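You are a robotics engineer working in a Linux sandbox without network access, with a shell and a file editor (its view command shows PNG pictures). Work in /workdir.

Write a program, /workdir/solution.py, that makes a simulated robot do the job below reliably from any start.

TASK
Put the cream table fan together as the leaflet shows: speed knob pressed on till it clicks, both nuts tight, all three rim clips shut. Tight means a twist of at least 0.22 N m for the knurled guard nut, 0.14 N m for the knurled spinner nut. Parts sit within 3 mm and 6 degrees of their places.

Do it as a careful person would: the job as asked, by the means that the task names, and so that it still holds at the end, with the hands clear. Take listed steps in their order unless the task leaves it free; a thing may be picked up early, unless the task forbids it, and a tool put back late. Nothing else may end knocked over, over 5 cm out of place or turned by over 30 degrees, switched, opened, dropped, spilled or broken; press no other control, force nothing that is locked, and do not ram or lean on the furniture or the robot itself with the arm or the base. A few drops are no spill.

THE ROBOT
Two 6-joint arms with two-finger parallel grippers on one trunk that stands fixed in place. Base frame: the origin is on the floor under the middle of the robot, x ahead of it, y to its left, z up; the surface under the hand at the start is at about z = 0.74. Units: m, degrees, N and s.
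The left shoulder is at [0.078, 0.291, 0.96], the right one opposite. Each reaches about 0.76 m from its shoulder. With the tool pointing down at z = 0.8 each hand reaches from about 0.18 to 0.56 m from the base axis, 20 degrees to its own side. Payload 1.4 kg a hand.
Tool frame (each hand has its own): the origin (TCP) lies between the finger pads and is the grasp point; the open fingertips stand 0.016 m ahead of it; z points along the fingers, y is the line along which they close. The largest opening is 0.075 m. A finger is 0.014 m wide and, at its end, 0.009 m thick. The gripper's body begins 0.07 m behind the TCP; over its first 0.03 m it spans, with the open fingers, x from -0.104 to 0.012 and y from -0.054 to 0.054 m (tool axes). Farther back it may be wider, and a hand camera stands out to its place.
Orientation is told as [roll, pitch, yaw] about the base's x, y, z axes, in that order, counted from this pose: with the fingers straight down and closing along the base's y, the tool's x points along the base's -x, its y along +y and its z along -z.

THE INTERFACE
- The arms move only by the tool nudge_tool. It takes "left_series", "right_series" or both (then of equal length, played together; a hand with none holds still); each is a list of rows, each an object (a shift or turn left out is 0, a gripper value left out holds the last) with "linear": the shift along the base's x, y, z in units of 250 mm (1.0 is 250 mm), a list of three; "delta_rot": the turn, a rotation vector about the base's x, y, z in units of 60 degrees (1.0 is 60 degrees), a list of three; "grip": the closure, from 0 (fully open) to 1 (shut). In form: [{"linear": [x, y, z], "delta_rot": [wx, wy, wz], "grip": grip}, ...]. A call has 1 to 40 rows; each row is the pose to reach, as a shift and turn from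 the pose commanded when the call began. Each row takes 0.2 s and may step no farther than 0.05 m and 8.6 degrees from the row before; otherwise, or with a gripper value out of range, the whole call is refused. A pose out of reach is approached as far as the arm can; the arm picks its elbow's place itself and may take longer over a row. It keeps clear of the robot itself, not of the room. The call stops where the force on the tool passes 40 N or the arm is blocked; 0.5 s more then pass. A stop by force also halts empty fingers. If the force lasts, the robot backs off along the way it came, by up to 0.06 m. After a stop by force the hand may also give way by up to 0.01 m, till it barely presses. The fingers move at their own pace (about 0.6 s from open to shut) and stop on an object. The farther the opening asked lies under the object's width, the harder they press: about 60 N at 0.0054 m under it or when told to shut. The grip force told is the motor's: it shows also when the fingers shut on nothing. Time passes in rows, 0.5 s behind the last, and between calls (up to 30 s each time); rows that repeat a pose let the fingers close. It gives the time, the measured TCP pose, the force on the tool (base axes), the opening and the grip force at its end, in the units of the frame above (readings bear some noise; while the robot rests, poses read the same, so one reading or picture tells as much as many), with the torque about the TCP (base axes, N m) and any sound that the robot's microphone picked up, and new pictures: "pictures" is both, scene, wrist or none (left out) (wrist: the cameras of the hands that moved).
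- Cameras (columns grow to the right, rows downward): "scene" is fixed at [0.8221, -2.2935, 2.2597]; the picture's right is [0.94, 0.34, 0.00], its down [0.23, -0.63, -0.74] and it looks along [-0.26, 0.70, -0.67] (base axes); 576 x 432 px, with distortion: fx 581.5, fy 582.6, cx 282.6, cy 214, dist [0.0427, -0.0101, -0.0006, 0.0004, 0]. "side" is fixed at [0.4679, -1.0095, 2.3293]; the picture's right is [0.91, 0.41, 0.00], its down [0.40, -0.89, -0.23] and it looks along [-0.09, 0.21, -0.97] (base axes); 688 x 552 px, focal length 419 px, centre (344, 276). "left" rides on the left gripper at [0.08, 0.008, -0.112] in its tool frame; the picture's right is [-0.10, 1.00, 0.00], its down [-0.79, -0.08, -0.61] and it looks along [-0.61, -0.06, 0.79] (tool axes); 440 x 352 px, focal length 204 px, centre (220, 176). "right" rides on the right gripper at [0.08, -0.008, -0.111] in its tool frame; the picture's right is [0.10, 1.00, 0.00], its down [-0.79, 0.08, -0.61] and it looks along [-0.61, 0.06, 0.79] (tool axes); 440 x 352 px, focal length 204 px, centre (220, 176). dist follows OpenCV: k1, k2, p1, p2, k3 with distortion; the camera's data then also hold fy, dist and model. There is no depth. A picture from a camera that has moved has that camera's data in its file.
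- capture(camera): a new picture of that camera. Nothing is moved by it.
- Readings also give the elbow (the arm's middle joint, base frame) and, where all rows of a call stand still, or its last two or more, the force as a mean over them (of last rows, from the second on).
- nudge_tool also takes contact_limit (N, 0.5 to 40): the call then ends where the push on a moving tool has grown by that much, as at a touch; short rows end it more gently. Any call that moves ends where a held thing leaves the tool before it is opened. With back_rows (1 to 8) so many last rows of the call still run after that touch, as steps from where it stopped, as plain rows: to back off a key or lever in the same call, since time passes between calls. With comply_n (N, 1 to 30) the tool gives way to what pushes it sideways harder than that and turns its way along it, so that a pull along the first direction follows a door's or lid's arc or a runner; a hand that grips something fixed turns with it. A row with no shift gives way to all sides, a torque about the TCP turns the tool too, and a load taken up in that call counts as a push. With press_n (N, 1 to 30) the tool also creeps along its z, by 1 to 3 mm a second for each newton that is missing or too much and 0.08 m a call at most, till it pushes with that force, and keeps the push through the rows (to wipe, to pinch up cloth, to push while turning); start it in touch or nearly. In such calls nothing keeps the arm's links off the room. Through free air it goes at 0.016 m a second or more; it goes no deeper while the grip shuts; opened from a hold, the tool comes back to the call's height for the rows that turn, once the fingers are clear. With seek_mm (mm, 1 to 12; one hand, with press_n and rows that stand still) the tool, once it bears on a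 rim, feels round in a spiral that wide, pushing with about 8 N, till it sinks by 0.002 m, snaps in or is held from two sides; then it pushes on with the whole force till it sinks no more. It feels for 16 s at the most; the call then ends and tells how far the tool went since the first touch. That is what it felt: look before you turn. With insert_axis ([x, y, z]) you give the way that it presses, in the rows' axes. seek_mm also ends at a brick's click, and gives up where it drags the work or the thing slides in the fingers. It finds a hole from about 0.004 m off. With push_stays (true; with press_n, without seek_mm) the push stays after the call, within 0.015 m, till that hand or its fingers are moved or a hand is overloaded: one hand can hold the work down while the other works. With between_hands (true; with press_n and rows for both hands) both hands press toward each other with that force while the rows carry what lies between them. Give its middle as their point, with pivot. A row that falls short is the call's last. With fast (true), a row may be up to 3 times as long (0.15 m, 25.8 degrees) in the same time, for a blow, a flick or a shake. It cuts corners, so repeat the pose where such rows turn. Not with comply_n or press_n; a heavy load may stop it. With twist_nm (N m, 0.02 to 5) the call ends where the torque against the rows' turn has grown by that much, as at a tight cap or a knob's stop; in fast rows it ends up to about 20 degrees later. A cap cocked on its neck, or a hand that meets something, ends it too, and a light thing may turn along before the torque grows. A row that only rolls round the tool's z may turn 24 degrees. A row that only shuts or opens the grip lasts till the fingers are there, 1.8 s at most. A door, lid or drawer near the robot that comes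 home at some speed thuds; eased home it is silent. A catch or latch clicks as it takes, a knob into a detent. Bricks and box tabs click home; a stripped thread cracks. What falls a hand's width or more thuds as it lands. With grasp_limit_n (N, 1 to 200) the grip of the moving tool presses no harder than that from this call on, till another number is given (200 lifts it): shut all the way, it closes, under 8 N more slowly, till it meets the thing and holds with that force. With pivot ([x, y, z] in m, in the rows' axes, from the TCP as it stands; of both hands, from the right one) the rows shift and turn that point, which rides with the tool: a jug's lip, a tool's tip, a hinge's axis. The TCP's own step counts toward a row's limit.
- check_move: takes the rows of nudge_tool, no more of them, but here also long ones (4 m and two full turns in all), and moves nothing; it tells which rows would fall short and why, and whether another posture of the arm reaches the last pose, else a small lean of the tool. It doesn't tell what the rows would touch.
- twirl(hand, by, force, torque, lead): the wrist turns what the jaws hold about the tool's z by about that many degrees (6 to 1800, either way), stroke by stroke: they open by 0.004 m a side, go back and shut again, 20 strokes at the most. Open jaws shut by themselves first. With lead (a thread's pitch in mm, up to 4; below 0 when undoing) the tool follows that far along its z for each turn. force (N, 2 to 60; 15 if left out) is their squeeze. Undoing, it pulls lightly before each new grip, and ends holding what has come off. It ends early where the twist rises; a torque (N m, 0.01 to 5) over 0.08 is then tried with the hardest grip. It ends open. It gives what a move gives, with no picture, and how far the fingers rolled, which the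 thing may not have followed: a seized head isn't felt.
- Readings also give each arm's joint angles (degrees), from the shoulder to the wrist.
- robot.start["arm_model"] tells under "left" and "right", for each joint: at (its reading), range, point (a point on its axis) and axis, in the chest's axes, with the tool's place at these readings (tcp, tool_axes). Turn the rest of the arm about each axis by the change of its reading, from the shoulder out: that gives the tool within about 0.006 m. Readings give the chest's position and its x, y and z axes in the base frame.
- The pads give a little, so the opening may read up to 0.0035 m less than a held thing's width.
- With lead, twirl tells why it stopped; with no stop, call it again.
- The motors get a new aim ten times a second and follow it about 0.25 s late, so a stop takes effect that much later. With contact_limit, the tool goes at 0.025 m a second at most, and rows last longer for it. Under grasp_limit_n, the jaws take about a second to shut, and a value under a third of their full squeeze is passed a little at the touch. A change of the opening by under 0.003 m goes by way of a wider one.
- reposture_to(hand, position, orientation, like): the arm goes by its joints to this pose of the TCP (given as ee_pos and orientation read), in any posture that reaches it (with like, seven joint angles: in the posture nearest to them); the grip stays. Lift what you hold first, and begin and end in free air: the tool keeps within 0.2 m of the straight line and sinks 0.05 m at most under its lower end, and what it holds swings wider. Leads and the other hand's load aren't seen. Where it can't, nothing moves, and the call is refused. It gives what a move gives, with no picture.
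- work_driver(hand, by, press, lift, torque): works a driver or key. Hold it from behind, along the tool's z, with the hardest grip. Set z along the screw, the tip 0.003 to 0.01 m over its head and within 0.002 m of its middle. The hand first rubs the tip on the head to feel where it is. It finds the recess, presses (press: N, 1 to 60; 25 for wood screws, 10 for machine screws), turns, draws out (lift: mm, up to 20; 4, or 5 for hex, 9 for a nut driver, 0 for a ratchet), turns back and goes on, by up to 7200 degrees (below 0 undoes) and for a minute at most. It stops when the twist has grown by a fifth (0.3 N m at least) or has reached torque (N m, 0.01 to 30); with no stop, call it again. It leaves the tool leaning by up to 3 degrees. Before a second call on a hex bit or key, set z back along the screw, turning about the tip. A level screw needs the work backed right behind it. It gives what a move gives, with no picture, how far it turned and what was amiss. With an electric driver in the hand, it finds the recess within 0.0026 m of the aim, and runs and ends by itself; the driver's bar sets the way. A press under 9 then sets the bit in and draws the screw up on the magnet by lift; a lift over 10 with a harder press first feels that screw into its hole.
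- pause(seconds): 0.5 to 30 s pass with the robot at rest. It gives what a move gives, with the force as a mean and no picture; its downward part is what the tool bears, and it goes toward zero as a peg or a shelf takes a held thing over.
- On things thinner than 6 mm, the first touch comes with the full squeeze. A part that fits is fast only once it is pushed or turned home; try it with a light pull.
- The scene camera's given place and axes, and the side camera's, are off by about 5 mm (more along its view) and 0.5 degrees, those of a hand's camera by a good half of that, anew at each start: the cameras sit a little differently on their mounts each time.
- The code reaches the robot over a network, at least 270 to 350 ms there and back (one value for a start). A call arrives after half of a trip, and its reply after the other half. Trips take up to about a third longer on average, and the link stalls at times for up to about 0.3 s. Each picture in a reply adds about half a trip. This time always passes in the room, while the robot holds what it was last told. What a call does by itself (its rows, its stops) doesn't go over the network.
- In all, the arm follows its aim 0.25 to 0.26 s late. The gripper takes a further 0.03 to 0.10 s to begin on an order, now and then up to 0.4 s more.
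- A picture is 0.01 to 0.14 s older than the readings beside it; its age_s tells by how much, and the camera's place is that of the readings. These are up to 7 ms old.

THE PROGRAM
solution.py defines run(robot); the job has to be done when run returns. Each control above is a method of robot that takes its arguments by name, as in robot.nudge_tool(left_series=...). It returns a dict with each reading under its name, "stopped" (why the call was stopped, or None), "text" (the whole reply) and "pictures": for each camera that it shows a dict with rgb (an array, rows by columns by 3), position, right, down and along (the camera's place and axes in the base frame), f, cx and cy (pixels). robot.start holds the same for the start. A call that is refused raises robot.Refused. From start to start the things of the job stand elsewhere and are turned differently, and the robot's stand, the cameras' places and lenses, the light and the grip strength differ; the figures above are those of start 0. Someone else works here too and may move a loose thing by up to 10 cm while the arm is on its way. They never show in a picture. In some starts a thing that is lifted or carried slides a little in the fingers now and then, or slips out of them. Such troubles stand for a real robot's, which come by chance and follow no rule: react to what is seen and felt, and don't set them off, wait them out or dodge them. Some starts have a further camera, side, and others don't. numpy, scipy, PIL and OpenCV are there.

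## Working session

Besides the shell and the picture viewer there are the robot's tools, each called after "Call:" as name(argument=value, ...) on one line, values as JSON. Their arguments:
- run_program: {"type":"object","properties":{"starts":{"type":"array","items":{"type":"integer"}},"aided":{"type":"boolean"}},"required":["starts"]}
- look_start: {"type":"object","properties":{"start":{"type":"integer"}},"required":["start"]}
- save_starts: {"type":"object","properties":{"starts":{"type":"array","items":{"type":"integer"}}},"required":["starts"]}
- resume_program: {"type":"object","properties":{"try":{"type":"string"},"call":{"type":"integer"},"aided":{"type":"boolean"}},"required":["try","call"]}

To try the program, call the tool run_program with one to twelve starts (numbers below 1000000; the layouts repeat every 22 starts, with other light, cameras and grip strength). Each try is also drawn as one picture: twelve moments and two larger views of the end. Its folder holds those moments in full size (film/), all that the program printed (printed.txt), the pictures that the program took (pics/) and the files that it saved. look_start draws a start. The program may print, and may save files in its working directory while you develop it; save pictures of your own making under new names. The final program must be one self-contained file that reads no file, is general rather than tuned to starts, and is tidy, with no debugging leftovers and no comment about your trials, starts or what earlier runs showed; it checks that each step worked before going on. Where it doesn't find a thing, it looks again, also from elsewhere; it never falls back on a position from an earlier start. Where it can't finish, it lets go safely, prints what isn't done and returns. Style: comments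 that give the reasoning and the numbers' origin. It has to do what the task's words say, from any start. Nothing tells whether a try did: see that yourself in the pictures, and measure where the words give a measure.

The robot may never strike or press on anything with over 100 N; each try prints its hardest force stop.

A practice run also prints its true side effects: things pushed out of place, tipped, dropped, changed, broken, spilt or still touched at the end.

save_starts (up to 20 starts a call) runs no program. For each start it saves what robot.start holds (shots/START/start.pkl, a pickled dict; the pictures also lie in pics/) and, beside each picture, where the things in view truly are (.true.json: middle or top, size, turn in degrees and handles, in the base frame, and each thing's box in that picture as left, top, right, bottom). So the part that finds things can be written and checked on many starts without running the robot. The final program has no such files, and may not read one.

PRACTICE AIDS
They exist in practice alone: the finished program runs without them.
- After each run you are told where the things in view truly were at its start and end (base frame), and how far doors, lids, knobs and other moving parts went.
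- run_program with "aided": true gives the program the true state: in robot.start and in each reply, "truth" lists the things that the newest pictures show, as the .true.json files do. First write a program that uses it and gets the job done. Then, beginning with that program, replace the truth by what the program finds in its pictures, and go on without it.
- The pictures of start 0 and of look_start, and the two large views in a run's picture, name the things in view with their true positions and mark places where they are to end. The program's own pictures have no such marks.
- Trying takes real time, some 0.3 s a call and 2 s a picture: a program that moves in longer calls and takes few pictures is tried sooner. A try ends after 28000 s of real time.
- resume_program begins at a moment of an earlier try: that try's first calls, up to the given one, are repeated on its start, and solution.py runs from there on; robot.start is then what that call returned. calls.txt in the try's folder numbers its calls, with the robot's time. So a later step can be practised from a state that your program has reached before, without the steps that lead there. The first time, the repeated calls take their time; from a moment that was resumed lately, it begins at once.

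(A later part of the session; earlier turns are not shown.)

```bash
cd /workdir; export OMP_NUM_THREADS=1 OPENBLAS_NUM_THREADS=1; python3 dev/mk.py dev; (python3 dev/dry2.py $(sed -n 1p dev/all22.txt) > /tmp/dryA.txt 2>&1 &) ; (python3 dev/dry2.py $(sed -n 2p dev/all22.txt) > /tmp/dryB.txt 2>&1 &) ; cat src/a_base.py src/b_calib.py
```

```text
"""Put the cream table fan together as its leaflet shows.

The leaflet's order is: speed knob, rear guard, guard nut, propeller, spinner nut, front guard, rim clips.

1. Both hands look round. Their pictures calibrate the arms, whose readings are degrees off, and show the fan,
   its parts and whatever else stands on the bench.
2. Each part is picked up with a grasp that also works at its seat; one that lies badly is first moved nearer.
3. Over the seat, both hands' cameras line the part up with the fan before it is let down.
4. Each step is checked: the knob by its click, the nuts by their twist and height, the rest by pictures. After a
   failure the hands are cleared, what has strayed is sought again, and the step is repeated.

Lengths are in m. A pose is a pair of a point and a matrix of axes, in the base frame unless told otherwise.
"""

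from functools import lru_cache
from itertools import product

import cv2
import numpy as np
from scipy import ndimage, sparse
from scipy.spatial import cKDTree
from scipy.spatial.distance import cdist
from scipy.spatial.transform import Rotation

HANDS = ("left", "right")
UP = np.array([0.0, 0.0, 1.0])
TABLE = 0.74                        # height of the bench, from the task
DOWN = np.diag([-1.0, 1.0, -1.0])   # tool axes at orientation [0, 0, 0]
OPEN = 0.075                        # widest opening of the fingers
REAL_JOINTS = [0, 1, 3, 4, 5, 6]    # the readings list a third joint that does not move


class Trouble(Exception):
    """A step that cannot be done."""


# ---------------------------------------------------------------- geometry

def norm(v):
    return np.linalg.norm(v, axis=-1)


def unit(v):
    return np.asarray(v) / np.maximum(norm(v), 1e-12)[..., None]


def turn(rotvec):
    """Rotation matrices of rotation vectors (radians)."""
    rotvec = np.asarray(rotvec, float)
    return Rotation.from_rotvec(rotvec.reshape(-1, 3)).as_matrix().reshape(rotvec.shape + (3,))


def rotvec(R):
    return Rotation.from_matrix(np.reshape(R, (-1, 3, 3))).as_rotvec().reshape(np.shape(R)[:-1])


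def about(axis, degrees):
    return turn(np.radians(degrees)[..., None] * np.asarray(axis, float))


def spin(degrees):
    return about(UP, np.asarray(degrees, float))


def inverse(R):
    return np.swapaxes(R, -1, -2)


def apply(R, v):
    return np.einsum("...ij,...j->...i", R, v)


def wrap(degrees, period=360.0):
    return (degrees + period / 2) % period - period / 2


def bearing(v):
    v = np.asarray(v)
    return np.degrees(np.arctan2(v[..., 1], v[..., 0]))


def heading(degrees):
    a = np.radians(degrees)
    return np.stack([np.cos(a), np.sin(a), np.zeros_like(a)], -1)


def angle_about(axis, u, v):
    """Signed angle (radians) that takes u to v round the axis."""
    return np.arctan2(np.cross(u, v) @ axis, (u * v).sum(-1) - (u @ axis) * (v @ axis))


def relative(frame, pose):
    """A pose, told in a frame."""
    return frame[1].T @ (pose[0] - frame[0]), frame[1].T @ pose[1]


def compose(frame, pose):
    return frame[0] + apply(frame[1], pose[0]), frame[1] @ pose[1]


def raised(pose, height):
    return pose[0] + height * UP, pose[1]


def grid(*axes):
    """All combinations of the axes' values, as one flat array for each axis."""
    return [values.ravel() for values in np.meshgrid(*axes, indexing="ij")]


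def tool(azimuth, lean, roll=0.0):
    """Tool axes: fingers leaning from straight down towards an azimuth, then rolled."""
    return spin(azimuth) @ about([0, -1, 0], np.asarray(lean, float)) @ DOWN @ spin(roll)


# ---------------------------------------------------------------- arms

class Chain:
    """Geometry of a six-joint arm, given at the joint angles `home`."""

    def __init__(self, home, limits, points, axes, tcp, frame):
        self.home, self.limits, self.points, self.axes, self.tcp, self.frame = home, limits, points, axes, tcp, frame

    def moved(self, shift, R):
        return Chain(self.home, self.limits, self.points @ R.T + shift, self.axes @ R.T,
                     R @ self.tcp + shift, R @ self.frame)

    def forward(self, q):
        """TCP, tool axes, and each joint's point and axis, for any stack of joint angles."""
        R, t = np.broadcast_to(np.eye(3), q.shape[:-1] + (3, 3)), np.zeros(q.shape[:-1] + (3,))
        points, axes = [], []
        for i in range(6):
            points.append(R @ self.points[i] + t)
            axes.append(R @ self.axes[i])
            R = R @ turn((q[..., i] - self.home[i])[..., None] * self.axes[i])
            t = points[-1] - R @ self.points[i]
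        return R @ self.tcp + t, R @ self.frame, np.stack(points, -2), np.stack(axes, -2)

    def solve(self, p, R):
        """Joint angles (elbow up) for any stack of poses; NaN where out of reach.

        Joints 2 to 4 are parallel and joints 5 and 6 meet in a point that lies in the
        arm's plane, so the angles follow one after the other."""
        P, A = self.points, self.axes
        normal, z0 = A[1], self.frame[:, 2]
        wrist0 = P[5] + A[5] * ((P[4] - P[5]) @ A[5])
        wrist = p + R @ (self.frame.T @ (wrist0 - self.tcp))
        d1 = angle_about(A[0], np.cross(normal, UP), wrist - P[0])
        undo = turn(-d1[..., None] * A[0])
        wrist, R = apply(undo, wrist - P[0]) + P[0], undo @ R
        side = np.sign(np.cross(normal, z0) @ A[4])
        pitch = angle_about(normal, A[4], side * np.cross(normal, R[..., 2]))
        pitched = turn(pitch[..., None] * normal)
        R = inverse(pitched) @ R
        d5 = angle_about(A[4], z0, R[..., 2])
        d6 = angle_about(A[5], self.frame[:, 0], apply(turn(-d5[..., None] * A[4]), R[..., 0]))
        span = wrist + pitched @ (P[3] - wrist0) - P[1]
        upper, fore = P[2] - P[1], P[3] - P[2]
        bend = (norm(span) ** 2 - upper @ upper - fore @ fore) / (2 * norm(upper) * norm(fore))
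        d3 = np.arccos(np.clip(bend, -1, 1)) - angle_about(normal, upper, fore)
        d2 = angle_about(normal, upper + turn(d3[..., None] * normal) @ fore, span)
        q = self.home + np.stack([d1, d2, d3, pitch - d2 - d3, d5, d6], -1)
        middle = self.limits.mean(1)
        q = middle + wrap(q - middle, 2 * np.pi)
        return np.where((np.abs(bend) < 1)[..., None], q, np.nan)


class Arm:
    """One arm: its readings, and the errors that separate them from the truth."""

    # Rough masses (kg) of the links behind joints 2 to 6; they only shape the sag,
    # whose size is calibrated.
    MASSES = (1.3, 0.9, 0.4, 0.4, 0.7)
    # The errors: 6 joint zeros (rad); the camera's shift (m) and turn (rad) on its mount; the sag
    # of joints 2 to 4 (rad per N m); the shoulder's shift and turn on the trunk.
    EXPECTED = np.r_[np.zeros(12), np.radians([0.05, 0.13, 0.33]), np.zeros(6)]
    SPREAD = np.r_[np.radians([2, 0.5, 0.5, 2, 2, 2]), [0.004] * 3, np.radians([0.25] * 3),
                   np.radians([0.015, 0.05, 0.08]), [0.0015] * 3, np.radians([0.3] * 3)]
    # Play in the gears (rad): the upright first joint trails its motor, the wrist
    # joints hang to the side that gravity pulls them to.
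    TRAIL = np.radians(0.11)
    HANG = np.radians([0, 0, 0, 0.2, 0.25, 0])
    # N m per rad by which a joint's command lies beyond it, from the force that is read in pushes.
    SPRINGS = np.array([80.0, 80.0, 80.0, 10.0, 10.0, 10.0])

    def __init__(self, start, name):
        model = start["arm_model"][name]
        self.name = name
        self.side = 1 if name == "left" else -1
        self.told = Chain(np.radians(model["at"])[REAL_JOINTS], np.radians(model["range"])[REAL_JOINTS],
                          np.array(model["point"])[REAL_JOINTS], unit(np.array(model["axis"])[REAL_JOINTS]),
                          np.array(model["tcp"]), turn(rotvec(np.array(model["tool_axes"]).T))
                          ).moved(np.array(start["chest position"]), np.array(start["chest axes"]).T)
        self.levelled = self.told       # the same arm, once the trunk's own lean is known
        self.q = self.told.home.copy()  # joint readings
        self.trailing = 0.0             # side of the first joint's play, -1 to 1
        self.reserve = 0.0              # reach that is left unused, once the arm has shaken at a stretch
        self.set_errors(self.EXPECTED)

    def set_errors(self, errors):
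        self.errors = errors.copy()
        self.shoulder = self.levelled.points[0]
        R = turn(errors[18:21])
        chain = self.levelled.moved(errors[15:18] + self.shoulder - R @ self.shoulder, R)
        self.forward, self.solve = chain.forward, chain.solve

    def slack(self, q):
        """How much farther (m) the wrist would reach with the elbow straight."""
        P, A = self.told.points, self.told.axes
        upper, fore = P[2] - P[1], P[3] - P[2]
        bend = q[..., 2] - self.told.home[2] + angle_about(A[1], upper, fore)
        return np.nan_to_num((norm(upper) + norm(fore)) * (1 - np.cos(bend / 2)), nan=-1.0)

    def margin(self, q):
        """Degrees by which true joint angles keep from the nearest limit (-99 where out of reach).

        The straight arm is a limit too: each mm of slack beyond the reserve counts as 1.5 degrees."""
        read = q - self.errors[:6]
        room = np.degrees(np.minimum(read - self.told.limits[:, 0], self.told.limits[:, 1] - read))
        return np.nan_to_num(np.minimum(room.min(-1), 1500 * (self.slack(q) - self.reserve)), nan=-99.0)

    def weight(self, q):
        """Torque of gravity about each joint."""
        _, R, P, A = self.told.forward(q)
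        middles = ((P[..., 1, :] + P[..., 2, :]) / 2, (P[..., 2, :] + P[..., 3, :]) / 2,
                   P[..., 3, :], P[..., 4, :], P[..., 5, :] + 0.03 * R[..., 2])
        torque = np.zeros(q.shape)
        for link, (middle, mass) in enumerate(zip(middles, self.MASSES), 1):
            moment = np.cross(middle[..., None, :] - P, -9.8 * mass * UP)
            torque[..., :link + 1] += (moment * A).sum(-1)[..., :link + 1]
        return torque

    def strain(self, q):
        """How far the joints' commands must lie beyond q for the fingertips to push straight down with 1 N."""
        p, R, P, A = self.forward(q)
        return -np.cross(A, (p + 0.016 * R[..., 2])[..., None, :] - P)[..., 2] / self.SPRINGS

    def bias(self, q, trailing):
        """What the true joint angles have beyond the readings q."""
        torque = self.weight(q)
        bias = self.errors[:6] + self.HANG * np.tanh(torque / 0.1)
        bias[..., 0] -= self.TRAIL * trailing
        bias[..., 1:4] += self.errors[12:15] * torque[..., 1:4]
        return bias

    def correct(self, q, trailing, p, R):
        """True pose of something on the hand that is read at p, R."""
        p0, R0 = self.told.forward(q)[:2]
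        p1, R1 = self.forward(q + self.bias(q, trailing))[:2]
        return p1 + R1 @ R0.T @ (p - p0), R1 @ R0.T @ R

    def note(self, reply):
        """Take over the readings of a reply."""
        axes = Rotation.from_euler("xyz", reply[self.name + "_orientation"], degrees=True).as_matrix() @ DOWN
        self.read = np.array(reply[self.name + "_ee_pos"]), axes
        q = np.radians(reply[self.name + "_joint angles"])[REAL_JOINTS]
        finer = self.told.solve(*self.read)     # the pose is told more finely than the angles
        if np.abs(finer - q).max() < 0.02:
            q = finer
        self.trailing = float(np.clip(self.trailing + (q[0] - self.q[0]) / self.TRAIL, -1, 1))
        self.q = q
        self.width = reply[self.name + "_grip_width"]
        self.gripping = reply[self.name + "_grasp_force"] > 5

    def pose(self):
        """True pose of the tool."""
        return self.correct(self.q, self.trailing, *self.read)

    def joints(self):
        """True joint angles."""
        return self.q + self.bias(self.q, self.trailing)

    def reading_for(self, q):
        """The poses that are read when the true joint angles are q."""
        near = q - self.bias(q - self.errors[:6], self.trailing)
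        return self.told.forward(q - self.bias(near, self.trailing))[:2]


# ---------------------------------------------------------------- cameras

class View:
    """A picture of a hand's camera, with the camera's true place."""

    def __init__(self, arm, picture, other):
        self.arm, self.q, self.trailing = arm, arm.q.copy(), arm.trailing
        self.width, self.read_tool = arm.width, arm.read
        self.others = hand_solids(other.pose(), other.width)
        self.rgb = np.asarray(picture["rgb"])[..., :3]
        self.f = picture["f"]
        # The data count from a pixel's corner, the arrays from its middle.
        self.centre = np.array([picture["cx"], picture["cy"]]) - 0.5
        axes = np.array([picture["right"], picture["down"], picture["along"]]).T
        self.read = np.array(picture["position"], float), turn(rotvec(axes))
        self.p, self.R = self.modelled()
        self._levels = self._covered = None

    def modelled(self):
        """The camera's place as the arm's readings and errors give it."""
        p, R = self.arm.correct(self.q, self.trailing, *self.read)
        hand = R @ self.read[1].T @ self.read_tool[1]
        return p + hand @ self.arm.errors[6:9], turn(hand @ self.arm.errors[9:12]) @ R

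    def tool(self):
        """The tool's pose that goes with the camera's place."""
        p, R = self.arm.correct(self.q, self.trailing, *self.read_tool)
        eye, axes = self.modelled()
        return self.p + self.R @ axes.T @ (p - eye), self.R @ axes.T @ R

    def match_up(self, seen, true):
        """Move the camera so that what it shows at one pose comes to be at another."""
        self.p, self.R = compose(true, relative(seen, (self.p, self.R)))

    def levels(self):
        if self._levels is None:
            self._levels = cv2.GaussianBlur(self.rgb.astype(np.float32), (0, 0), 0.5)
        return self._levels

    def covered(self):
        if self._covered is None:
            self._covered = gripper_mask(self, 2)
        return self._covered

    def hidden(self, covers):
        """Pixels that the hands or some convex solids cover."""
        mask = self.covered().astype(np.uint8)
        for solid in list(covers) + self.others:
            if ((solid - self.p) @ self.R[:, 2]).min() > 0.03:
                cv2.fillConvexPoly(mask, cv2.convexHull(self.project(solid).round().astype(np.int32)), 1)
        return mask > 0

    def project(self, points):
        local = (points - self.p) @ self.R
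        return self.f * local[..., :2] / np.maximum(local[..., 2:], 1e-3) + self.centre

    def rays(self, pixels):
        flat = (np.asarray(pixels, float) - self.centre) / self.f
        return unit(np.concatenate([flat, np.ones_like(flat[..., :1])], -1) @ self.R.T)

    def on_plane(self, pixels, z):
        rays = self.rays(pixels)
        return self.p + rays * ((z - self.p[2]) / rays[..., 2:])


# ---------------------------------------------------------------- calibration
# The readings lie degrees off the truth, mostly by constant errors of the joints' zeros.
# These are found by asking that every spot of the room that several pictures show be one
# point in space (a bundle adjustment).

def find_spots(view):
    """Store the picture's SIFT spots, leaving out the gripper, which rides with the camera."""
    mask = (~gripper_mask(view, 8)).astype(np.uint8)
    grey = cv2.cvtColor(view.rgb, cv2.COLOR_RGB2GRAY)
    spots, looks = cv2.SIFT_create(1500, contrastThreshold=0.012).detectAndCompute(grey, mask)
    if looks is None:
        spots, looks = [], np.ones((0, 128), np.float32)
    # OpenCV's doubled first octave shifts the spots by a quarter pixel.
    view.spots = (np.array([s.pt for s in spots]).reshape(-1, 2) - 0.25 - view.centre) / view.f
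    view.looks = np.sqrt(looks / looks.sum(1, keepdims=True))


def match_spots(a, b, slack):
    """Index pairs of spots that look alike and whose rays meet within the slack (rad)."""
    if min(len(a.spots), len(b.spots)) < 10 or a.R[:, 2] @ b.R[:, 2] < 0.3:
        return []
    likeness = a.looks @ b.looks.T
    first, best = np.arange(len(likeness)), likeness.argmax(1)
    two = np.sqrt(np.maximum(2 + 2 * np.partition(-likeness, 1, axis=1)[:, :2], 0))
    good = (two[:, 0] < 0.8 * two[:, 1]) & (likeness.argmax(0)[best] == first)
    i, j = first[good], best[good]
    ray_a, ray_b = (v.rays(v.spots[k] * v.f + v.centre) for v, k in ((a, i), (b, j)))
    line = unit(b.p - a.p)
    off = np.abs((np.cross(line, ray_a) * ray_b).sum(1))
    good = off < slack * np.maximum(norm(np.cross(line, ray_a)), norm(np.cross(line, ray_b)))
    i, j = i[good], j[good]
    if slack > 0.05:    # too loose to sort out false pairs: these must agree among themselves
        if len(i) < 14:
            return []
        agree = cv2.findEssentialMat(a.spots[i], b.spots[j], np.eye(3), cv2.RANSAC, 0.99, 0.8 / a.f)[1]
        if agree is None or agree.sum() < 14:
            return []
        i, j = i[agree[:, 0] > 0], j[agree[:, 0] > 0]
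    return list(zip(i, j))


def link_spots(views, slack):
    """Points in space, and for each sighting its view, its point and its place in the picture."""
    parent = {}

    def root(key):
        while parent.setdefault(key, key) != key:
            key = parent[key]
        return key

    for a in range(len(views)):
        for b in range(a):
            for i, j in match_spots(views[a], views[b], slack):
                parent[root((a, i))] = root((b, j))
    tracks = {}
    for key in list(parent):
        tracks.setdefault(root(key), []).append(key)
    points, sightings = [], []
    for track in tracks.values():
        if len({v for v, _ in track}) < len(track):
            continue
        eyes = np.array([views[v].p for v, _ in track])
        rays = unit(np.array([views[v].R @ np.r_[views[v].spots[i], 1] for v, i in track]))
        across = np.eye(3) - rays[:, :, None] * rays[:, None, :]
        point = np.linalg.solve(across.sum(0) + 1e-9 * np.eye(3), apply(across, eyes).sum(0))
        depth = ((point - eyes) * rays).sum(1)
        if depth.min() > 0.12 and depth.max() < 5 and (norm(apply(across, point - eyes)) / depth).max() < slack:
            sightings += [(v, len(points), *views[v].spots[i]) for v, i in track]
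            points.append(point)
    return np.array(points), np.array(sightings)


def adjust(arms, views, points, sightings, tolerances):
    """Gauss-Newton on the arms' errors, the cameras' places and the points.

    The tolerance (pixels) beyond which a sighting loses its weight shrinks round by round."""
    seen_in, seen = sightings[:, 0].astype(int), sightings[:, 1].astype(int)
    count, f = len(views), views[0].f
    first_point, first_error = 6 * count, 6 * count + 3 * len(points)
    kinds = len(Arm.SPREAD)
    size = first_error + kinds * len(arms)
    # What the model cannot explain of a camera's place: about 0.7 mm and 0.12 degrees.
    trust = 1 / np.r_[[0.0007] * 3, np.radians([0.12] * 3)]

    def misfit(view):
        p, R = view.modelled()
        return trust * np.r_[view.p - p, rotvec(view.R @ R.T)]

    for tolerance in tolerances:
        axes = np.array([v.R for v in views])[seen_in]
        offset = points[seen] - np.array([v.p for v in views])[seen_in]
        local = apply(inverse(axes), offset)
        depth = np.maximum(local[:, 2:], 0.02)
        residual = f * (local[:, :2] / depth - sightings[:, 2:])
        weight = 1 / (0.4 * np.sqrt(1 + (norm(residual) / tolerance) ** 2))    # spots are good to 0.4 px
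        slope = np.concatenate([np.broadcast_to(np.eye(2), (len(local), 2, 2)),
                                -(local[:, :2] / depth)[..., None]], 2)
        by_point = (f * weight / depth[:, 0])[:, None, None] * slope @ inverse(axes)
        values = np.concatenate([-by_point, np.cross(by_point, offset[:, None]), by_point], 2)
        columns = np.c_[6 * seen_in[:, None] + np.arange(6), first_point + 3 * seen[:, None] + np.arange(3)]
        blocks = [sparse.csr_matrix((values.ravel(), np.repeat(columns, 2, 0).ravel(),
                                     9 * np.arange(2 * len(local) + 1)), (2 * len(local), size))]
        residuals = [(residual * weight[:, None]).ravel()]
        for k, view in enumerate(views):
            base = first_error + kinds * arms.index(view.arm)
            block = sparse.lil_matrix((6, size))
            block[:, 6 * k:6 * k + 6] = np.diag(trust)
            block[:, base:base + kinds] = -trust[:, None] * camera_slopes(view)
            blocks.append(block)
            residuals.append(misfit(view))
        for k, arm in enumerate(arms):
            blocks.append(sparse.diags(1 / arm.SPREAD, first_error + kinds * k, (kinds, size)))
            residuals.append((arm.errors - arm.EXPECTED) / arm.SPREAD)
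        J = sparse.vstack(blocks).tocsr()
        step = -solve_with_points(J.T @ J + 10 * sparse.identity(size), J.T @ np.concatenate(residuals),
                                  first_point, first_error)
        for view, change in zip(views, step[:first_point].reshape(-1, 6)):
            view.p, view.R = view.p + change[:3], turn(change[3:]) @ view.R
        points += step[first_point:first_error].reshape(-1, 3)
        for arm, change in zip(arms, step[first_error:].reshape(-1, kinds)):
            arm.set_errors(arm.errors + change)
    return norm(residual)


def solve_with_points(H, g, first, end):
    """Solve H x = g, where the unknowns from first to end are points that only tie to the others."""
    H = H.tocsr()
    rest = np.r_[:first, end:H.shape[0]]
    own = H[first:end, first:end].tobsr((3, 3))
    own.data = np.linalg.inv(own.data)
    tie = H[rest][:, first:end]
    passed = tie @ own
    x = np.zeros(len(g))
    x[rest] = np.linalg.solve((H[rest][:, rest] - passed @ tie.T).toarray(), g[rest] - passed @ g[first:end])
    x[first:end] = own @ (g[first:end] - tie.T @ x[rest])
    return x


def camera_slopes(view):
    """How each of the arm's errors shifts and turns the camera."""
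    _, hand, points, axes = view.arm.forward(view.q + view.arm.errors[:6])
    slopes = np.zeros((6, len(Arm.SPREAD)))
    slopes[:, :6] = np.c_[np.cross(axes, view.p - points), axes].T
    slopes[:3, 6:9] = slopes[3:, 9:12] = hand
    slopes[:, 12:15] = slopes[:, 1:4] * view.arm.weight(view.q)[1:4]
    slopes[:, 15:] = np.eye(6)
    slopes[:3, 18:] = np.cross(np.eye(3), view.p - view.arm.shoulder).T
    return slopes


def calibrate(arms, views, rough):
    """Fit the arms' errors to the views; returns the points of the room that were found."""
    for view in views:
        if not hasattr(view, "spots"):
            find_spots(view)
    # At first the cameras may be 6 degrees off each; after that a pair of rays must nearly meet.
    rounds = [(0.2, np.geomspace(15, 0.8, 10))] * rough + [(0.012, np.geomspace(1.5, 0.5, 5))]
    for slack, tolerances in rounds:
        points, sightings = link_spots(views, slack)
        if len(points) < 100:
            raise Trouble("the pictures have too little in common to calibrate the arms")
        misses = adjust(arms, views, points, sightings, tolerances)
    return points[np.bincount(sightings[misses < 0.8, 1].astype(int), minlength=len(points)) >= 3]


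def fit_plane(points, tolerances, stiffness=0.0):
    """Slopes and height at x = y = 0 of the near-level plane that most of the points lie in."""
    A = np.c_[points[:, :2], np.ones(len(points))]
    plane = np.array([0, 0, np.median(points[:, 2])])
    for tolerance in tolerances:
        weight = 1 / (1 + ((A @ plane - points[:, 2]) / tolerance) ** 2) ** 2
        plane = np.linalg.solve(A.T @ (A * weight[:, None]) + np.diag([stiffness, stiffness, 0]),
                                A.T @ (weight * points[:, 2]))
    return plane


def level(arms, views, plane, height):
    """Turn the robot and its views so that a plane becomes level, at a given height; returns the move.

    The trunk itself leans by a degree or so, which no reading and no joint's zero tells."""
    R = turn(np.cross(unit(np.r_[-plane[:2], 1]), UP))
    chest = np.array([0, 0, 0.96])
    shift = chest - R @ chest
    if height is not None:
        shift[2] = height - (R @ [0, 0, plane[2]])[2]
    for arm in arms:
        arm.levelled = arm.levelled.moved(shift, R)
        arm.set_errors(arm.errors)
    for view in views:
        view.p, view.R = R @ view.p + shift, R @ view.R
    return shift, R
```

```bash
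cd /workdir; cat src/c_move.py src/d_fit.py
```

```text
# ---------------------------------------------------------------- clearance

# Cross-sections of a finger: tool z, least and greatest x, thickness (from the task's
# figures and from the outline that one hand's camera sees of the other).
FINGER = np.array([[0.016, -0.008, 0.007, 0.006], [0.008, -0.015, 0.008, 0.009], [0.0, -0.021, 0.008, 0.010],
                   [-0.012, -0.031, 0.009, 0.014], [-0.025, -0.043, 0.009, 0.020], [-0.04, -0.058, 0.010, 0.030],
                   [-0.053, -0.092, 0.011, 0.038], [-0.066, -0.095, 0.012, 0.038]])
FINGER_POINTS = np.array([[x, y, z] for z, x0, x1, thick in FINGER for y in (0.0, thick)
                          for x in np.linspace(x0, x1, 2 + int((x1 - x0) / 0.014))])
# Balls (x, y, z, radius) round the gripper's body, its motor, the camera and the camera's stalk.
HAND_BALLS = np.array([[x, y, -0.078, 0.017] for x in np.linspace(-0.088, -0.004, 4)
                       for y in np.linspace(-0.039, 0.039, 4)]
                      + [[-0.044, 0, z, 0.031] for z in (-0.105, -0.135, -0.165)]
                      + [[0.088, y, -0.12, 0.016] for y in (-0.007, 0.007)]
                      + [[x, 0, -0.121, 0.012] for x in (0.02, 0.04, 0.06)])
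FINGER_COUNT = 2 * len(FINGER_POINTS)
FOREARM = 6     # balls along it


def arm_balls(arm, q, width):
    """Centres and radii of balls that cover the fingers (first), the hand and the forearm (last)."""
    p, R, P, A = arm.forward(q)
    finger = FINGER_POINTS + [0, width / 2, 0]
    local = np.r_[finger, finger * [1, -1, 1], HAND_BALLS[:, :3]]
    along = np.linspace(0, 1, FOREARM)[:, None]
    motor = P[..., 3:4, :] - 0.015 * A[..., 3:4, :]     # that of joint 4 stands out to one side
    centres = np.concatenate([p[..., None, :] + local @ inverse(R), P[..., 4:5, :], motor,
                              P[..., 3:4, :] * (1 - along) + P[..., 2:3, :] * along], -2)
    return centres, np.r_[np.zeros(FINGER_COUNT), HAND_BALLS[:, 3], 0.04, 0.05, [0.045] * FOREARM]


def tube(inner, outer, low, high, centre=(0.0, 0.0)):
    """Distance function of an upright tube; with an inner radius of 0 it is a full cylinder."""
    def distance(points):
        radius = norm(points[..., :2] - centre)
        out = np.maximum(radius - outer, inner - radius) if inner else radius - outer
        up = np.maximum(points[..., 2] - high, low - points[..., 2])
        return np.hypot(np.maximum(out, 0), np.maximum(up, 0)) + np.minimum(np.maximum(out, up), 0)
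    return distance


def box(centre, half, R=np.eye(3)):
    """Distance function of a box."""
    def distance(points):
        out = np.abs((points - centre) @ R) - half
        return norm(np.maximum(out, 0)) + np.minimum(out.max(-1), 0)
    return distance


def clearance(obstacles, centres, radii):
    gap = np.full(centres.shape[:-2], 1.0)
    for distance in obstacles:
        gap = np.minimum(gap, (distance(centres) - radii).min(-1))
    return gap


def blend(start, end, shares):
    """Poses on the straight way between two poses."""
    (p0, R0), (p1, R1) = start, end
    shares = np.asarray(shares, float)[:, None]
    return p0 + shares * (p1 - p0), turn(shares * rotvec(R1 @ R0.T)) @ R0


# ---------------------------------------------------------------- motion

STIFFNESS = 600.0   # N per m by which the command lies beyond what the hand touches
HOP = 0.014         # friction swallows up to 8 mm of a move that turns back
NO_LEAD = np.zeros(3), np.eye(3)


class Body:
    """The robot's controls, in true poses."""

    def __init__(self, robot):
        self.robot = robot
        self.arms = [Arm(robot.start, name) for name in HANDS]
        self.left, self.right = self.arms
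        self.sounds = ""    # what the microphone has picked up
        self.take(robot.start)
        for arm in self.arms:
            arm.aim = arm.read      # the pose commanded last, from which a call's rows count
            # The camera's place on the hand, as it is read.
            arm.mount = relative(arm.read, View(arm, robot.start["pictures"][arm.name], self.other(arm)).read)

    def other(self, arm):
        return self.left if arm is self.right else self.right

    def take(self, reply):
        for arm in self.arms:
            arm.note(reply)
        self.sounds += reply.get("heard") or ""
        return reply

    def look(self, arm):
        """A picture of a hand's camera, taken once the arm is still: the picture is older than the readings.

        A stretched arm may sway, and two readings may then agree by chance, so it has to give three."""
        for attempt in range(5):
            before = arm.read[0]
            if attempt or arm.slack(arm.q) < 0.05:
                self.stay(arm, 1)
            if norm(arm.read[0] - before) < 0.0018 or attempt == 4:
                view = View(arm, self.robot.capture(camera=arm.name)["pictures"][arm.name], self.other(arm))
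                if norm(view.read[0] - compose(arm.read, arm.mount)[0]) < 0.0018:
                    break
        return view

    def play(self, arm, p, R, width=None, **options):
        """Command a series of poses, given as they are read."""
        rows = [{"linear": (shift / 0.25).tolist(), "delta_rot": (np.degrees(swing) / 60).tolist()}
                for shift, swing in zip(p - arm.aim[0], rotvec(R @ arm.aim[1].T))]
        if width is not None:
            for row in rows:
                row["grip"] = float(np.clip(1 - width / OPEN, 0, 1))
        try:
            reply = self.take(self.robot.nudge_tool(**{arm.name + "_series": rows}, **options))
        except self.robot.Refused as why:
            raise Trouble(f"a move of the {arm.name} hand was refused: {why}")
        # After a stop the robot goes on from where the hand is.
        arm.aim = arm.read if reply["stopped"] else (p[-1], R[-1])
        if any(word in (reply["stopped"] or "") for word in ("blocked", "passed its limit")):
            # A soft arm may shake with its elbow under 50 degrees, which leaves 0.05 m of slack.
            if arm.slack(arm.told.solve(p, R)).min() < 0.05:
                arm.reserve = 0.045
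            self.take(self.robot.pause(seconds=4))
            arm.aim = arm.read
            raise Trouble(f"the {arm.name} hand was {reply['stopped']}")
        return reply

    def stay(self, arm, rows, **options):
        """Play rows that stand still."""
        return self.play(arm, np.array([arm.aim[0]] * rows), np.array([arm.aim[1]] * rows), **options)

    def lag(self, arm, push=0.0):
        """The shift and turn by which the command lies beyond the hand, with a push (N) downward added.

        Friction and a load account for a centimetre at most; any more would press on something."""
        shift, swing = arm.aim[0] - arm.read[0], rotvec(arm.aim[1] @ arm.read[1].T)
        return (shift * 0.01 / max(norm(shift), 0.01) - push / STIFFNESS * UP,
                turn(swing * 0.06 / max(norm(swing), 0.06)))

    def follow(self, arm, path, lead=NO_LEAD, push=0.0, step=0.035, swing=7.5, **options):
        """Follow a dense path of true joint angles, easing in and out; returns the last reply.

        lead: a shift and turn by which the command is to run ahead of the path.
        push: N with which fingertips that are in touch bear down. The wrist is far softer than the
              arm, so a command that merely lay lower would push sideways as much as down."""
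        p, R = arm.reading_for(path + push * arm.strain(path))
        p, R = np.r_[[arm.aim[0]], p + lead[0]], np.r_[[arm.aim[1]], lead[1] @ R]
        cost = np.maximum(norm(np.diff(p, axis=0)) / step, np.degrees(norm(rotvec(R[1:] @ inverse(R[:-1])))) / swing)
        cost = np.r_[0, np.cumsum(cost + 1e-9)]
        count = int(np.ceil(cost[-1])) + 1
        pace = np.r_[0.5, np.ones(count - 2), 0.5] if count > 2 else np.array([0.5, 0.5])
        places = np.interp(np.cumsum(pace) / pace.sum() * cost[-1], cost, np.arange(len(cost)))
        poses = [blend((p[k], R[k]), (p[k + 1], R[k + 1]), [place - k])
                 for place, k in zip(places, np.minimum(places.astype(int), len(p) - 2))]
        p, R = (np.concatenate(part + part[-1:]) for part in zip(*poses))
        for first in range(0, len(p), 40):
            reply = self.play(arm, p[first:first + 40], R[first:first + 40], **options)
            if reply["stopped"]:
                break
        return reply

    def trace(self, arm, p, R, **options):
        """Go through a dense series of true poses."""
        path = arm.solve(p, R)
        if np.isnan(path).any():
            raise Trouble(f"the {arm.name} hand cannot reach {np.round(p[-1], 3)}")
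        return self.follow(arm, path, **options)

    def line(self, arm, p, R=None, **options):
        """Go straight to a true pose."""
        start = arm.pose()
        return self.trace(arm, *blend(start, (p, start[1] if R is None else R), np.linspace(0, 1, 11)[1:]), **options)

    def settle(self, arm, p, R, within=0.0006):
        """Come down on a pose by a hop; returns by how much it is missed.

        The joints' friction leaves a millimetre or two of a sideways move undone, and sets that free on the way
        down. After a hop the hand lags behind its command just as it will further down, to about 0.4 mm."""
        hop = next((hop for hop in (HOP, HOP / 2) if arm.margin(arm.solve(p + hop * UP, R)) > 0), 0.0)
        heights = hop * np.sin(np.linspace(0, np.pi, 11))[1:, None]
        lead, lags = self.lag(arm), []
        for attempt in range(6):
            self.trace(arm, p + heights * UP, np.array([R] * len(heights)), lead=lead, step=0.003, swing=4)
            miss, swing = arm.pose()[0] - p, np.degrees(norm(rotvec(R @ arm.pose()[1].T)))
            if max(norm(miss * [1, 1, 0.4]), swing / 1000) < (within if attempt < 2 else 0.0015 * attempt - 0.0015):
                break
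            # An arm that sticks and slips stops a little differently each time: the mean is the best guess.
            lags.append(self.lag(arm))
            lead = np.mean([lag[0] for lag in lags], 0), lags[-1][1]
        return norm(miss)

    def lean_on(self, arm, push=0.0):
        """Push down with so many N from where the hand is; with none, the hand goes slack."""
        return self.follow(arm, arm.joints()[None], push=push, step=0.005, swing=2)

    def grip(self, arm, width, force=200.0, on=0.0):
        """Open the fingers to a width, or shut them (width 0) with a force on something that is `on` wide."""
        for _ in range(2):      # now and then they set off late, and are still on their way when the call ends
            reply = self.stay(arm, 2, width=width, grasp_limit_n=force)
            if abs(arm.width - max(width, on)) < 0.003:
                break
        return reply


# ---------------------------------------------------------------- fitting shapes to pictures

def circle(radius, z, centre=(0.0, 0.0)):
    count = 72 if radius > 0.03 else 36
    return heading(np.arange(count) * 360 / count) * radius + [*centre, z]


def lathe(*profile, centre=(0.0, 0.0)):
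    return np.concatenate([circle(radius, z, centre) for radius, z in profile])


def block(x, y, z):
    return np.array([[a, b, c] for a in x for b in y for c in z])


def hull_of(pixels):
    """Indices of the convex outline, in the order in which (dy, -dx) points outward."""
    return cv2.convexHull(pixels.astype(np.float32), clockwise=False, returnPoints=False)[:, 0]


def inside(outline, pixels, grow):
    """Which pixels lie in a convex outline that is grown by so many pixels."""
    sides = unit(np.roll(outline, -1, 0) - outline)
    normals = np.c_[sides[:, 1], -sides[:, 0]]
    return (pixels @ normals.T - (outline * normals).sum(1)).max(1) < grow


def hand_solids(tool_pose, width):
    """Convex pieces of a hand: each finger in two parts, the body and the motor."""
    finger = FINGER_POINTS + [0, width / 2, 0]
    parts = [piece * [1, side, 1] for side in (1, -1)
             for piece in (finger[finger[:, 2] > -0.045], finger[finger[:, 2] < -0.035])]
    parts += [block((-0.104, 0.012), (-0.054, 0.054), (-0.056, -0.09)),
              lathe((0.03, -0.09), (0.03, -0.2), centre=(-0.044, 0))]
    return [tool_pose[0] + part @ tool_pose[1].T for part in parts]


def gripper_mask(view, grow):
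    """Pixels that the camera's own gripper covers."""
    mask = np.zeros(view.rgb.shape[:2], np.uint8)
    for solid in hand_solids(view.tool(), view.width):
        cv2.fillConvexPoly(mask, cv2.convexHull(view.project(solid).round().astype(np.int32)), 1)
    return cv2.dilate(mask, np.ones((2 * grow + 1,) * 2, np.uint8)) > 0


class Shape:
    """What a thing shows to a camera, in its own frame (z up from its foot).

    solids: convex clouds of points; the outline of their union counts.
    marks:  convex clouds that stand out from the solids by their colour.
    rings:  flat closed curves, each with what to expect of the brightness: +1 brighter inside,
            -1 darker inside, 0 either, WIRE a thin bright line."""

    def __init__(self, solids=(), marks=(), rings=()):
        self.solids, self.marks, self.rings = list(solids), list(marks), list(rings)

    def contour(self, view, pose, covers):
        """Visible contour points (own frame), their outward normals in the picture, and their kinds."""
        place = lambda points: pose[0] + points @ pose[1].T

        def outline(points):
            pixels = view.project(points)
            return pixels[hull_of(pixels)], norm(points.mean(0) - view.p)

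        in_front = lambda points: ((points - view.p) @ view.R[:, 2]).min() > 0.03
        blinds = [outline(c) for c in covers if in_front(c)]
        own = [outline(place(s)) for s in self.solids]
        found = [np.zeros((0, 6))]
        # On a solid, a ring lies on the top or under the foot, and shows only from that side.
        eye = (view.p - pose[0]) @ pose[1]
        rings = [(ring, kind) for ring, kind in self.rings if not own or (eye[2] > ring[0, 2]) == (ring[0, 2] > 0)]
        items = [(s, 0) for s in self.solids + self.marks] + rings
        for k, (points, kind) in enumerate(items):
            if not in_front(place(points)):
                continue
            pixels = view.project(place(points))
            order = hull_of(pixels)
            order = np.r_[order, order[0]]
            length = np.r_[0, np.cumsum(norm(np.diff(pixels[order], axis=0)))]
            at = np.arange(0.5, length[-1], max(1.5, length[-1] / 150))
            walk = lambda values, s: np.stack([np.interp(s % length[-1], length, c) for c in values[order].T], 1)
            local = walk(points, at)
            world = place(local)
            where, tangent = view.project(world), unit(walk(pixels, at + 1) - walk(pixels, at - 1))
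            keep = ((where > 4) & (where < np.array(view.rgb.shape[1::-1]) - 5)).all(1)
            keep[keep] = ~view.covered()[where[keep, 1].astype(int), where[keep, 0].astype(int)]
            for shade, depth in blinds:
                keep &= ~(inside(shade, where, 1) & (norm(world - view.p) > depth - 0.01))
            for j, (shade, depth) in enumerate(own):
                if k < len(own) and j != k:
                    keep &= ~inside(shade, where, 1)
                elif len(own) <= k < len(own) + len(self.marks):
                    keep &= ~(inside(shade, where, 1) & (norm(place(points).mean(0) - view.p) > depth + 0.004))
            found.append(np.c_[local, tangent[:, 1], -tangent[:, 0], np.full(len(at), kind)][keep])
        found = np.concatenate(found)
        return found[:, :3], found[:, 3:5], found[:, 5]


WIRE = 2


def find_edges(view, pixels, normals, kinds, reach):
    """How far along each normal the best edge lies (pixels), and how strong it is."""
    steps = np.arange(-reach - 2, reach + 2.01, 0.5)
    spots = pixels[:, None] + steps[:, None] * normals[:, None]
    along = normals[:, None, ::-1] * [1, -1]
    profile = sum(cv2.remap(view.levels(), (spots + s * along).astype(np.float32), None, cv2.INTER_CUBIC,
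                            borderMode=cv2.BORDER_REPLICATE) for s in (-0.7, 0, 0.7)) / 3
    slope = profile[:, 4:-2] - profile[:, 2:-4]
    light = profile.mean(2)
    ridge = light[:, 3:-3] - (light[:, :-6] + light[:, 6:]) / 2
    kinds = kinds[:, None]
    # A change of hue counts double: cream and the bench may be equally bright.
    mean = slope.mean(2)
    strength = np.sqrt(mean ** 2 + 4 * slope.var(2))
    strength = np.where(kinds == 0, strength, np.where(kinds == WIRE, ridge, strength * (kinds * mean < 0)))
    steps = steps[3:-3]
    peak = (strength[:, 1:-1] >= strength[:, :-2]) & (strength[:, 1:-1] > strength[:, 2:])
    worth = peak * np.sqrt(np.maximum(strength[:, 1:-1], 0)) * np.exp(-0.5 * (steps[1:-1] / reach) ** 2)
    row, best = np.arange(len(pixels)), worth.argmax(1) + 1
    a, b, c = (strength[row, best + d] for d in (-1, 0, 1))
    offset = steps[best] + 0.5 * np.clip((a - c) / np.minimum(2 * (a - 2 * b + c), -1e-6), -0.5, 0.5)
    return offset, b * (worth.max(1) > 0)


class Fit:
    """A pose found by fit(), with the share of the visible contour that the pictures bear out."""

    def __init__(self, pose, support):
        self.pose, self.support = pose, support


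EDGE = 6.0      # grey levels per pixel from which a change is an edge, not grain


def fit(shape, views, guess, doubt, reaches, covers=(), axes=np.eye(3), pivot=None):
    """Move a shape from a guessed pose till its contours lie on the edges in the views.

    doubt: how far the guess may be off along the three axes (m) and about them (degrees), at a pivot.
    reaches: how far (pixels) edges are sought, round by round."""
    p, R = guess
    to_pivot = np.eye(6)
    if pivot is not None:
        to_pivot[3:, :3] = np.cross(np.eye(3), pivot - p)
    axes = to_pivot @ np.kron(np.eye(2), axes)
    # Glare swells or shrinks a whole outline by half a pixel; each view gets a term for that.
    pull = np.eye(6 + len(views)) / 0.5 ** 2
    pull[:6, :6] = axes / np.maximum(np.r_[doubt[:3], np.radians(doubt[3:])], 1e-6) ** 2 @ axes.T
    for reach in reaches:
        slopes, offsets, strengths, owners = [], [], [], []
        for k, view in enumerate(views):
            local, normals, kinds = shape.contour(view, (p, R), list(covers) + view.others)
            if len(local) < 6:
                continue
            lever = local @ R.T
            offset, strength = find_edges(view, view.project(p + lever), normals, kinds, reach)
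            seen = (p + lever - view.p) @ view.R
            by_shift = np.c_[normals, -(normals * seen[:, :2]).sum(1) / seen[:, 2]] * (view.f / seen[:, 2:]) @ view.R.T
            slopes.append(np.c_[by_shift, np.cross(lever, by_shift), kinds != WIRE])
            offsets.append(offset)
            strengths.append(strength)
            owners.append(np.full(len(local), k))
        if not slopes:
            return Fit(guess, 0.0)
        slopes, offsets, strengths, owners = map(np.concatenate, (slopes, offsets, strengths, owners))
        J = np.c_[slopes[:, :6], slopes[:, 6:] * (owners[:, None] == np.arange(len(views)))]
        away = np.r_[p - guess[0], rotvec(R @ guess[1].T), np.zeros(len(views))]
        step = np.zeros(J.shape[1])
        for tolerance in np.geomspace(reach, reach / 4, 4):
            # Neighbouring contour points err together, so each counts as good to a pixel only.
            weight = np.clip(strengths / (2 * EDGE), 0, 1) ** 2 / (1 + ((offsets - J @ step) / tolerance) ** 2) ** 2
            step = np.linalg.solve(J.T @ (J * weight[:, None]) + pull, J.T @ (weight * offsets) - pull @ away)
        p, R = p + step[:3], turn(step[3:6]) @ R
    good = (np.abs(offsets - J @ step) < 0.8) & (strengths > EDGE)
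    return Fit((p, R), good.sum() / max(len(good), 30))     # a scrap of contour proves nothing
```

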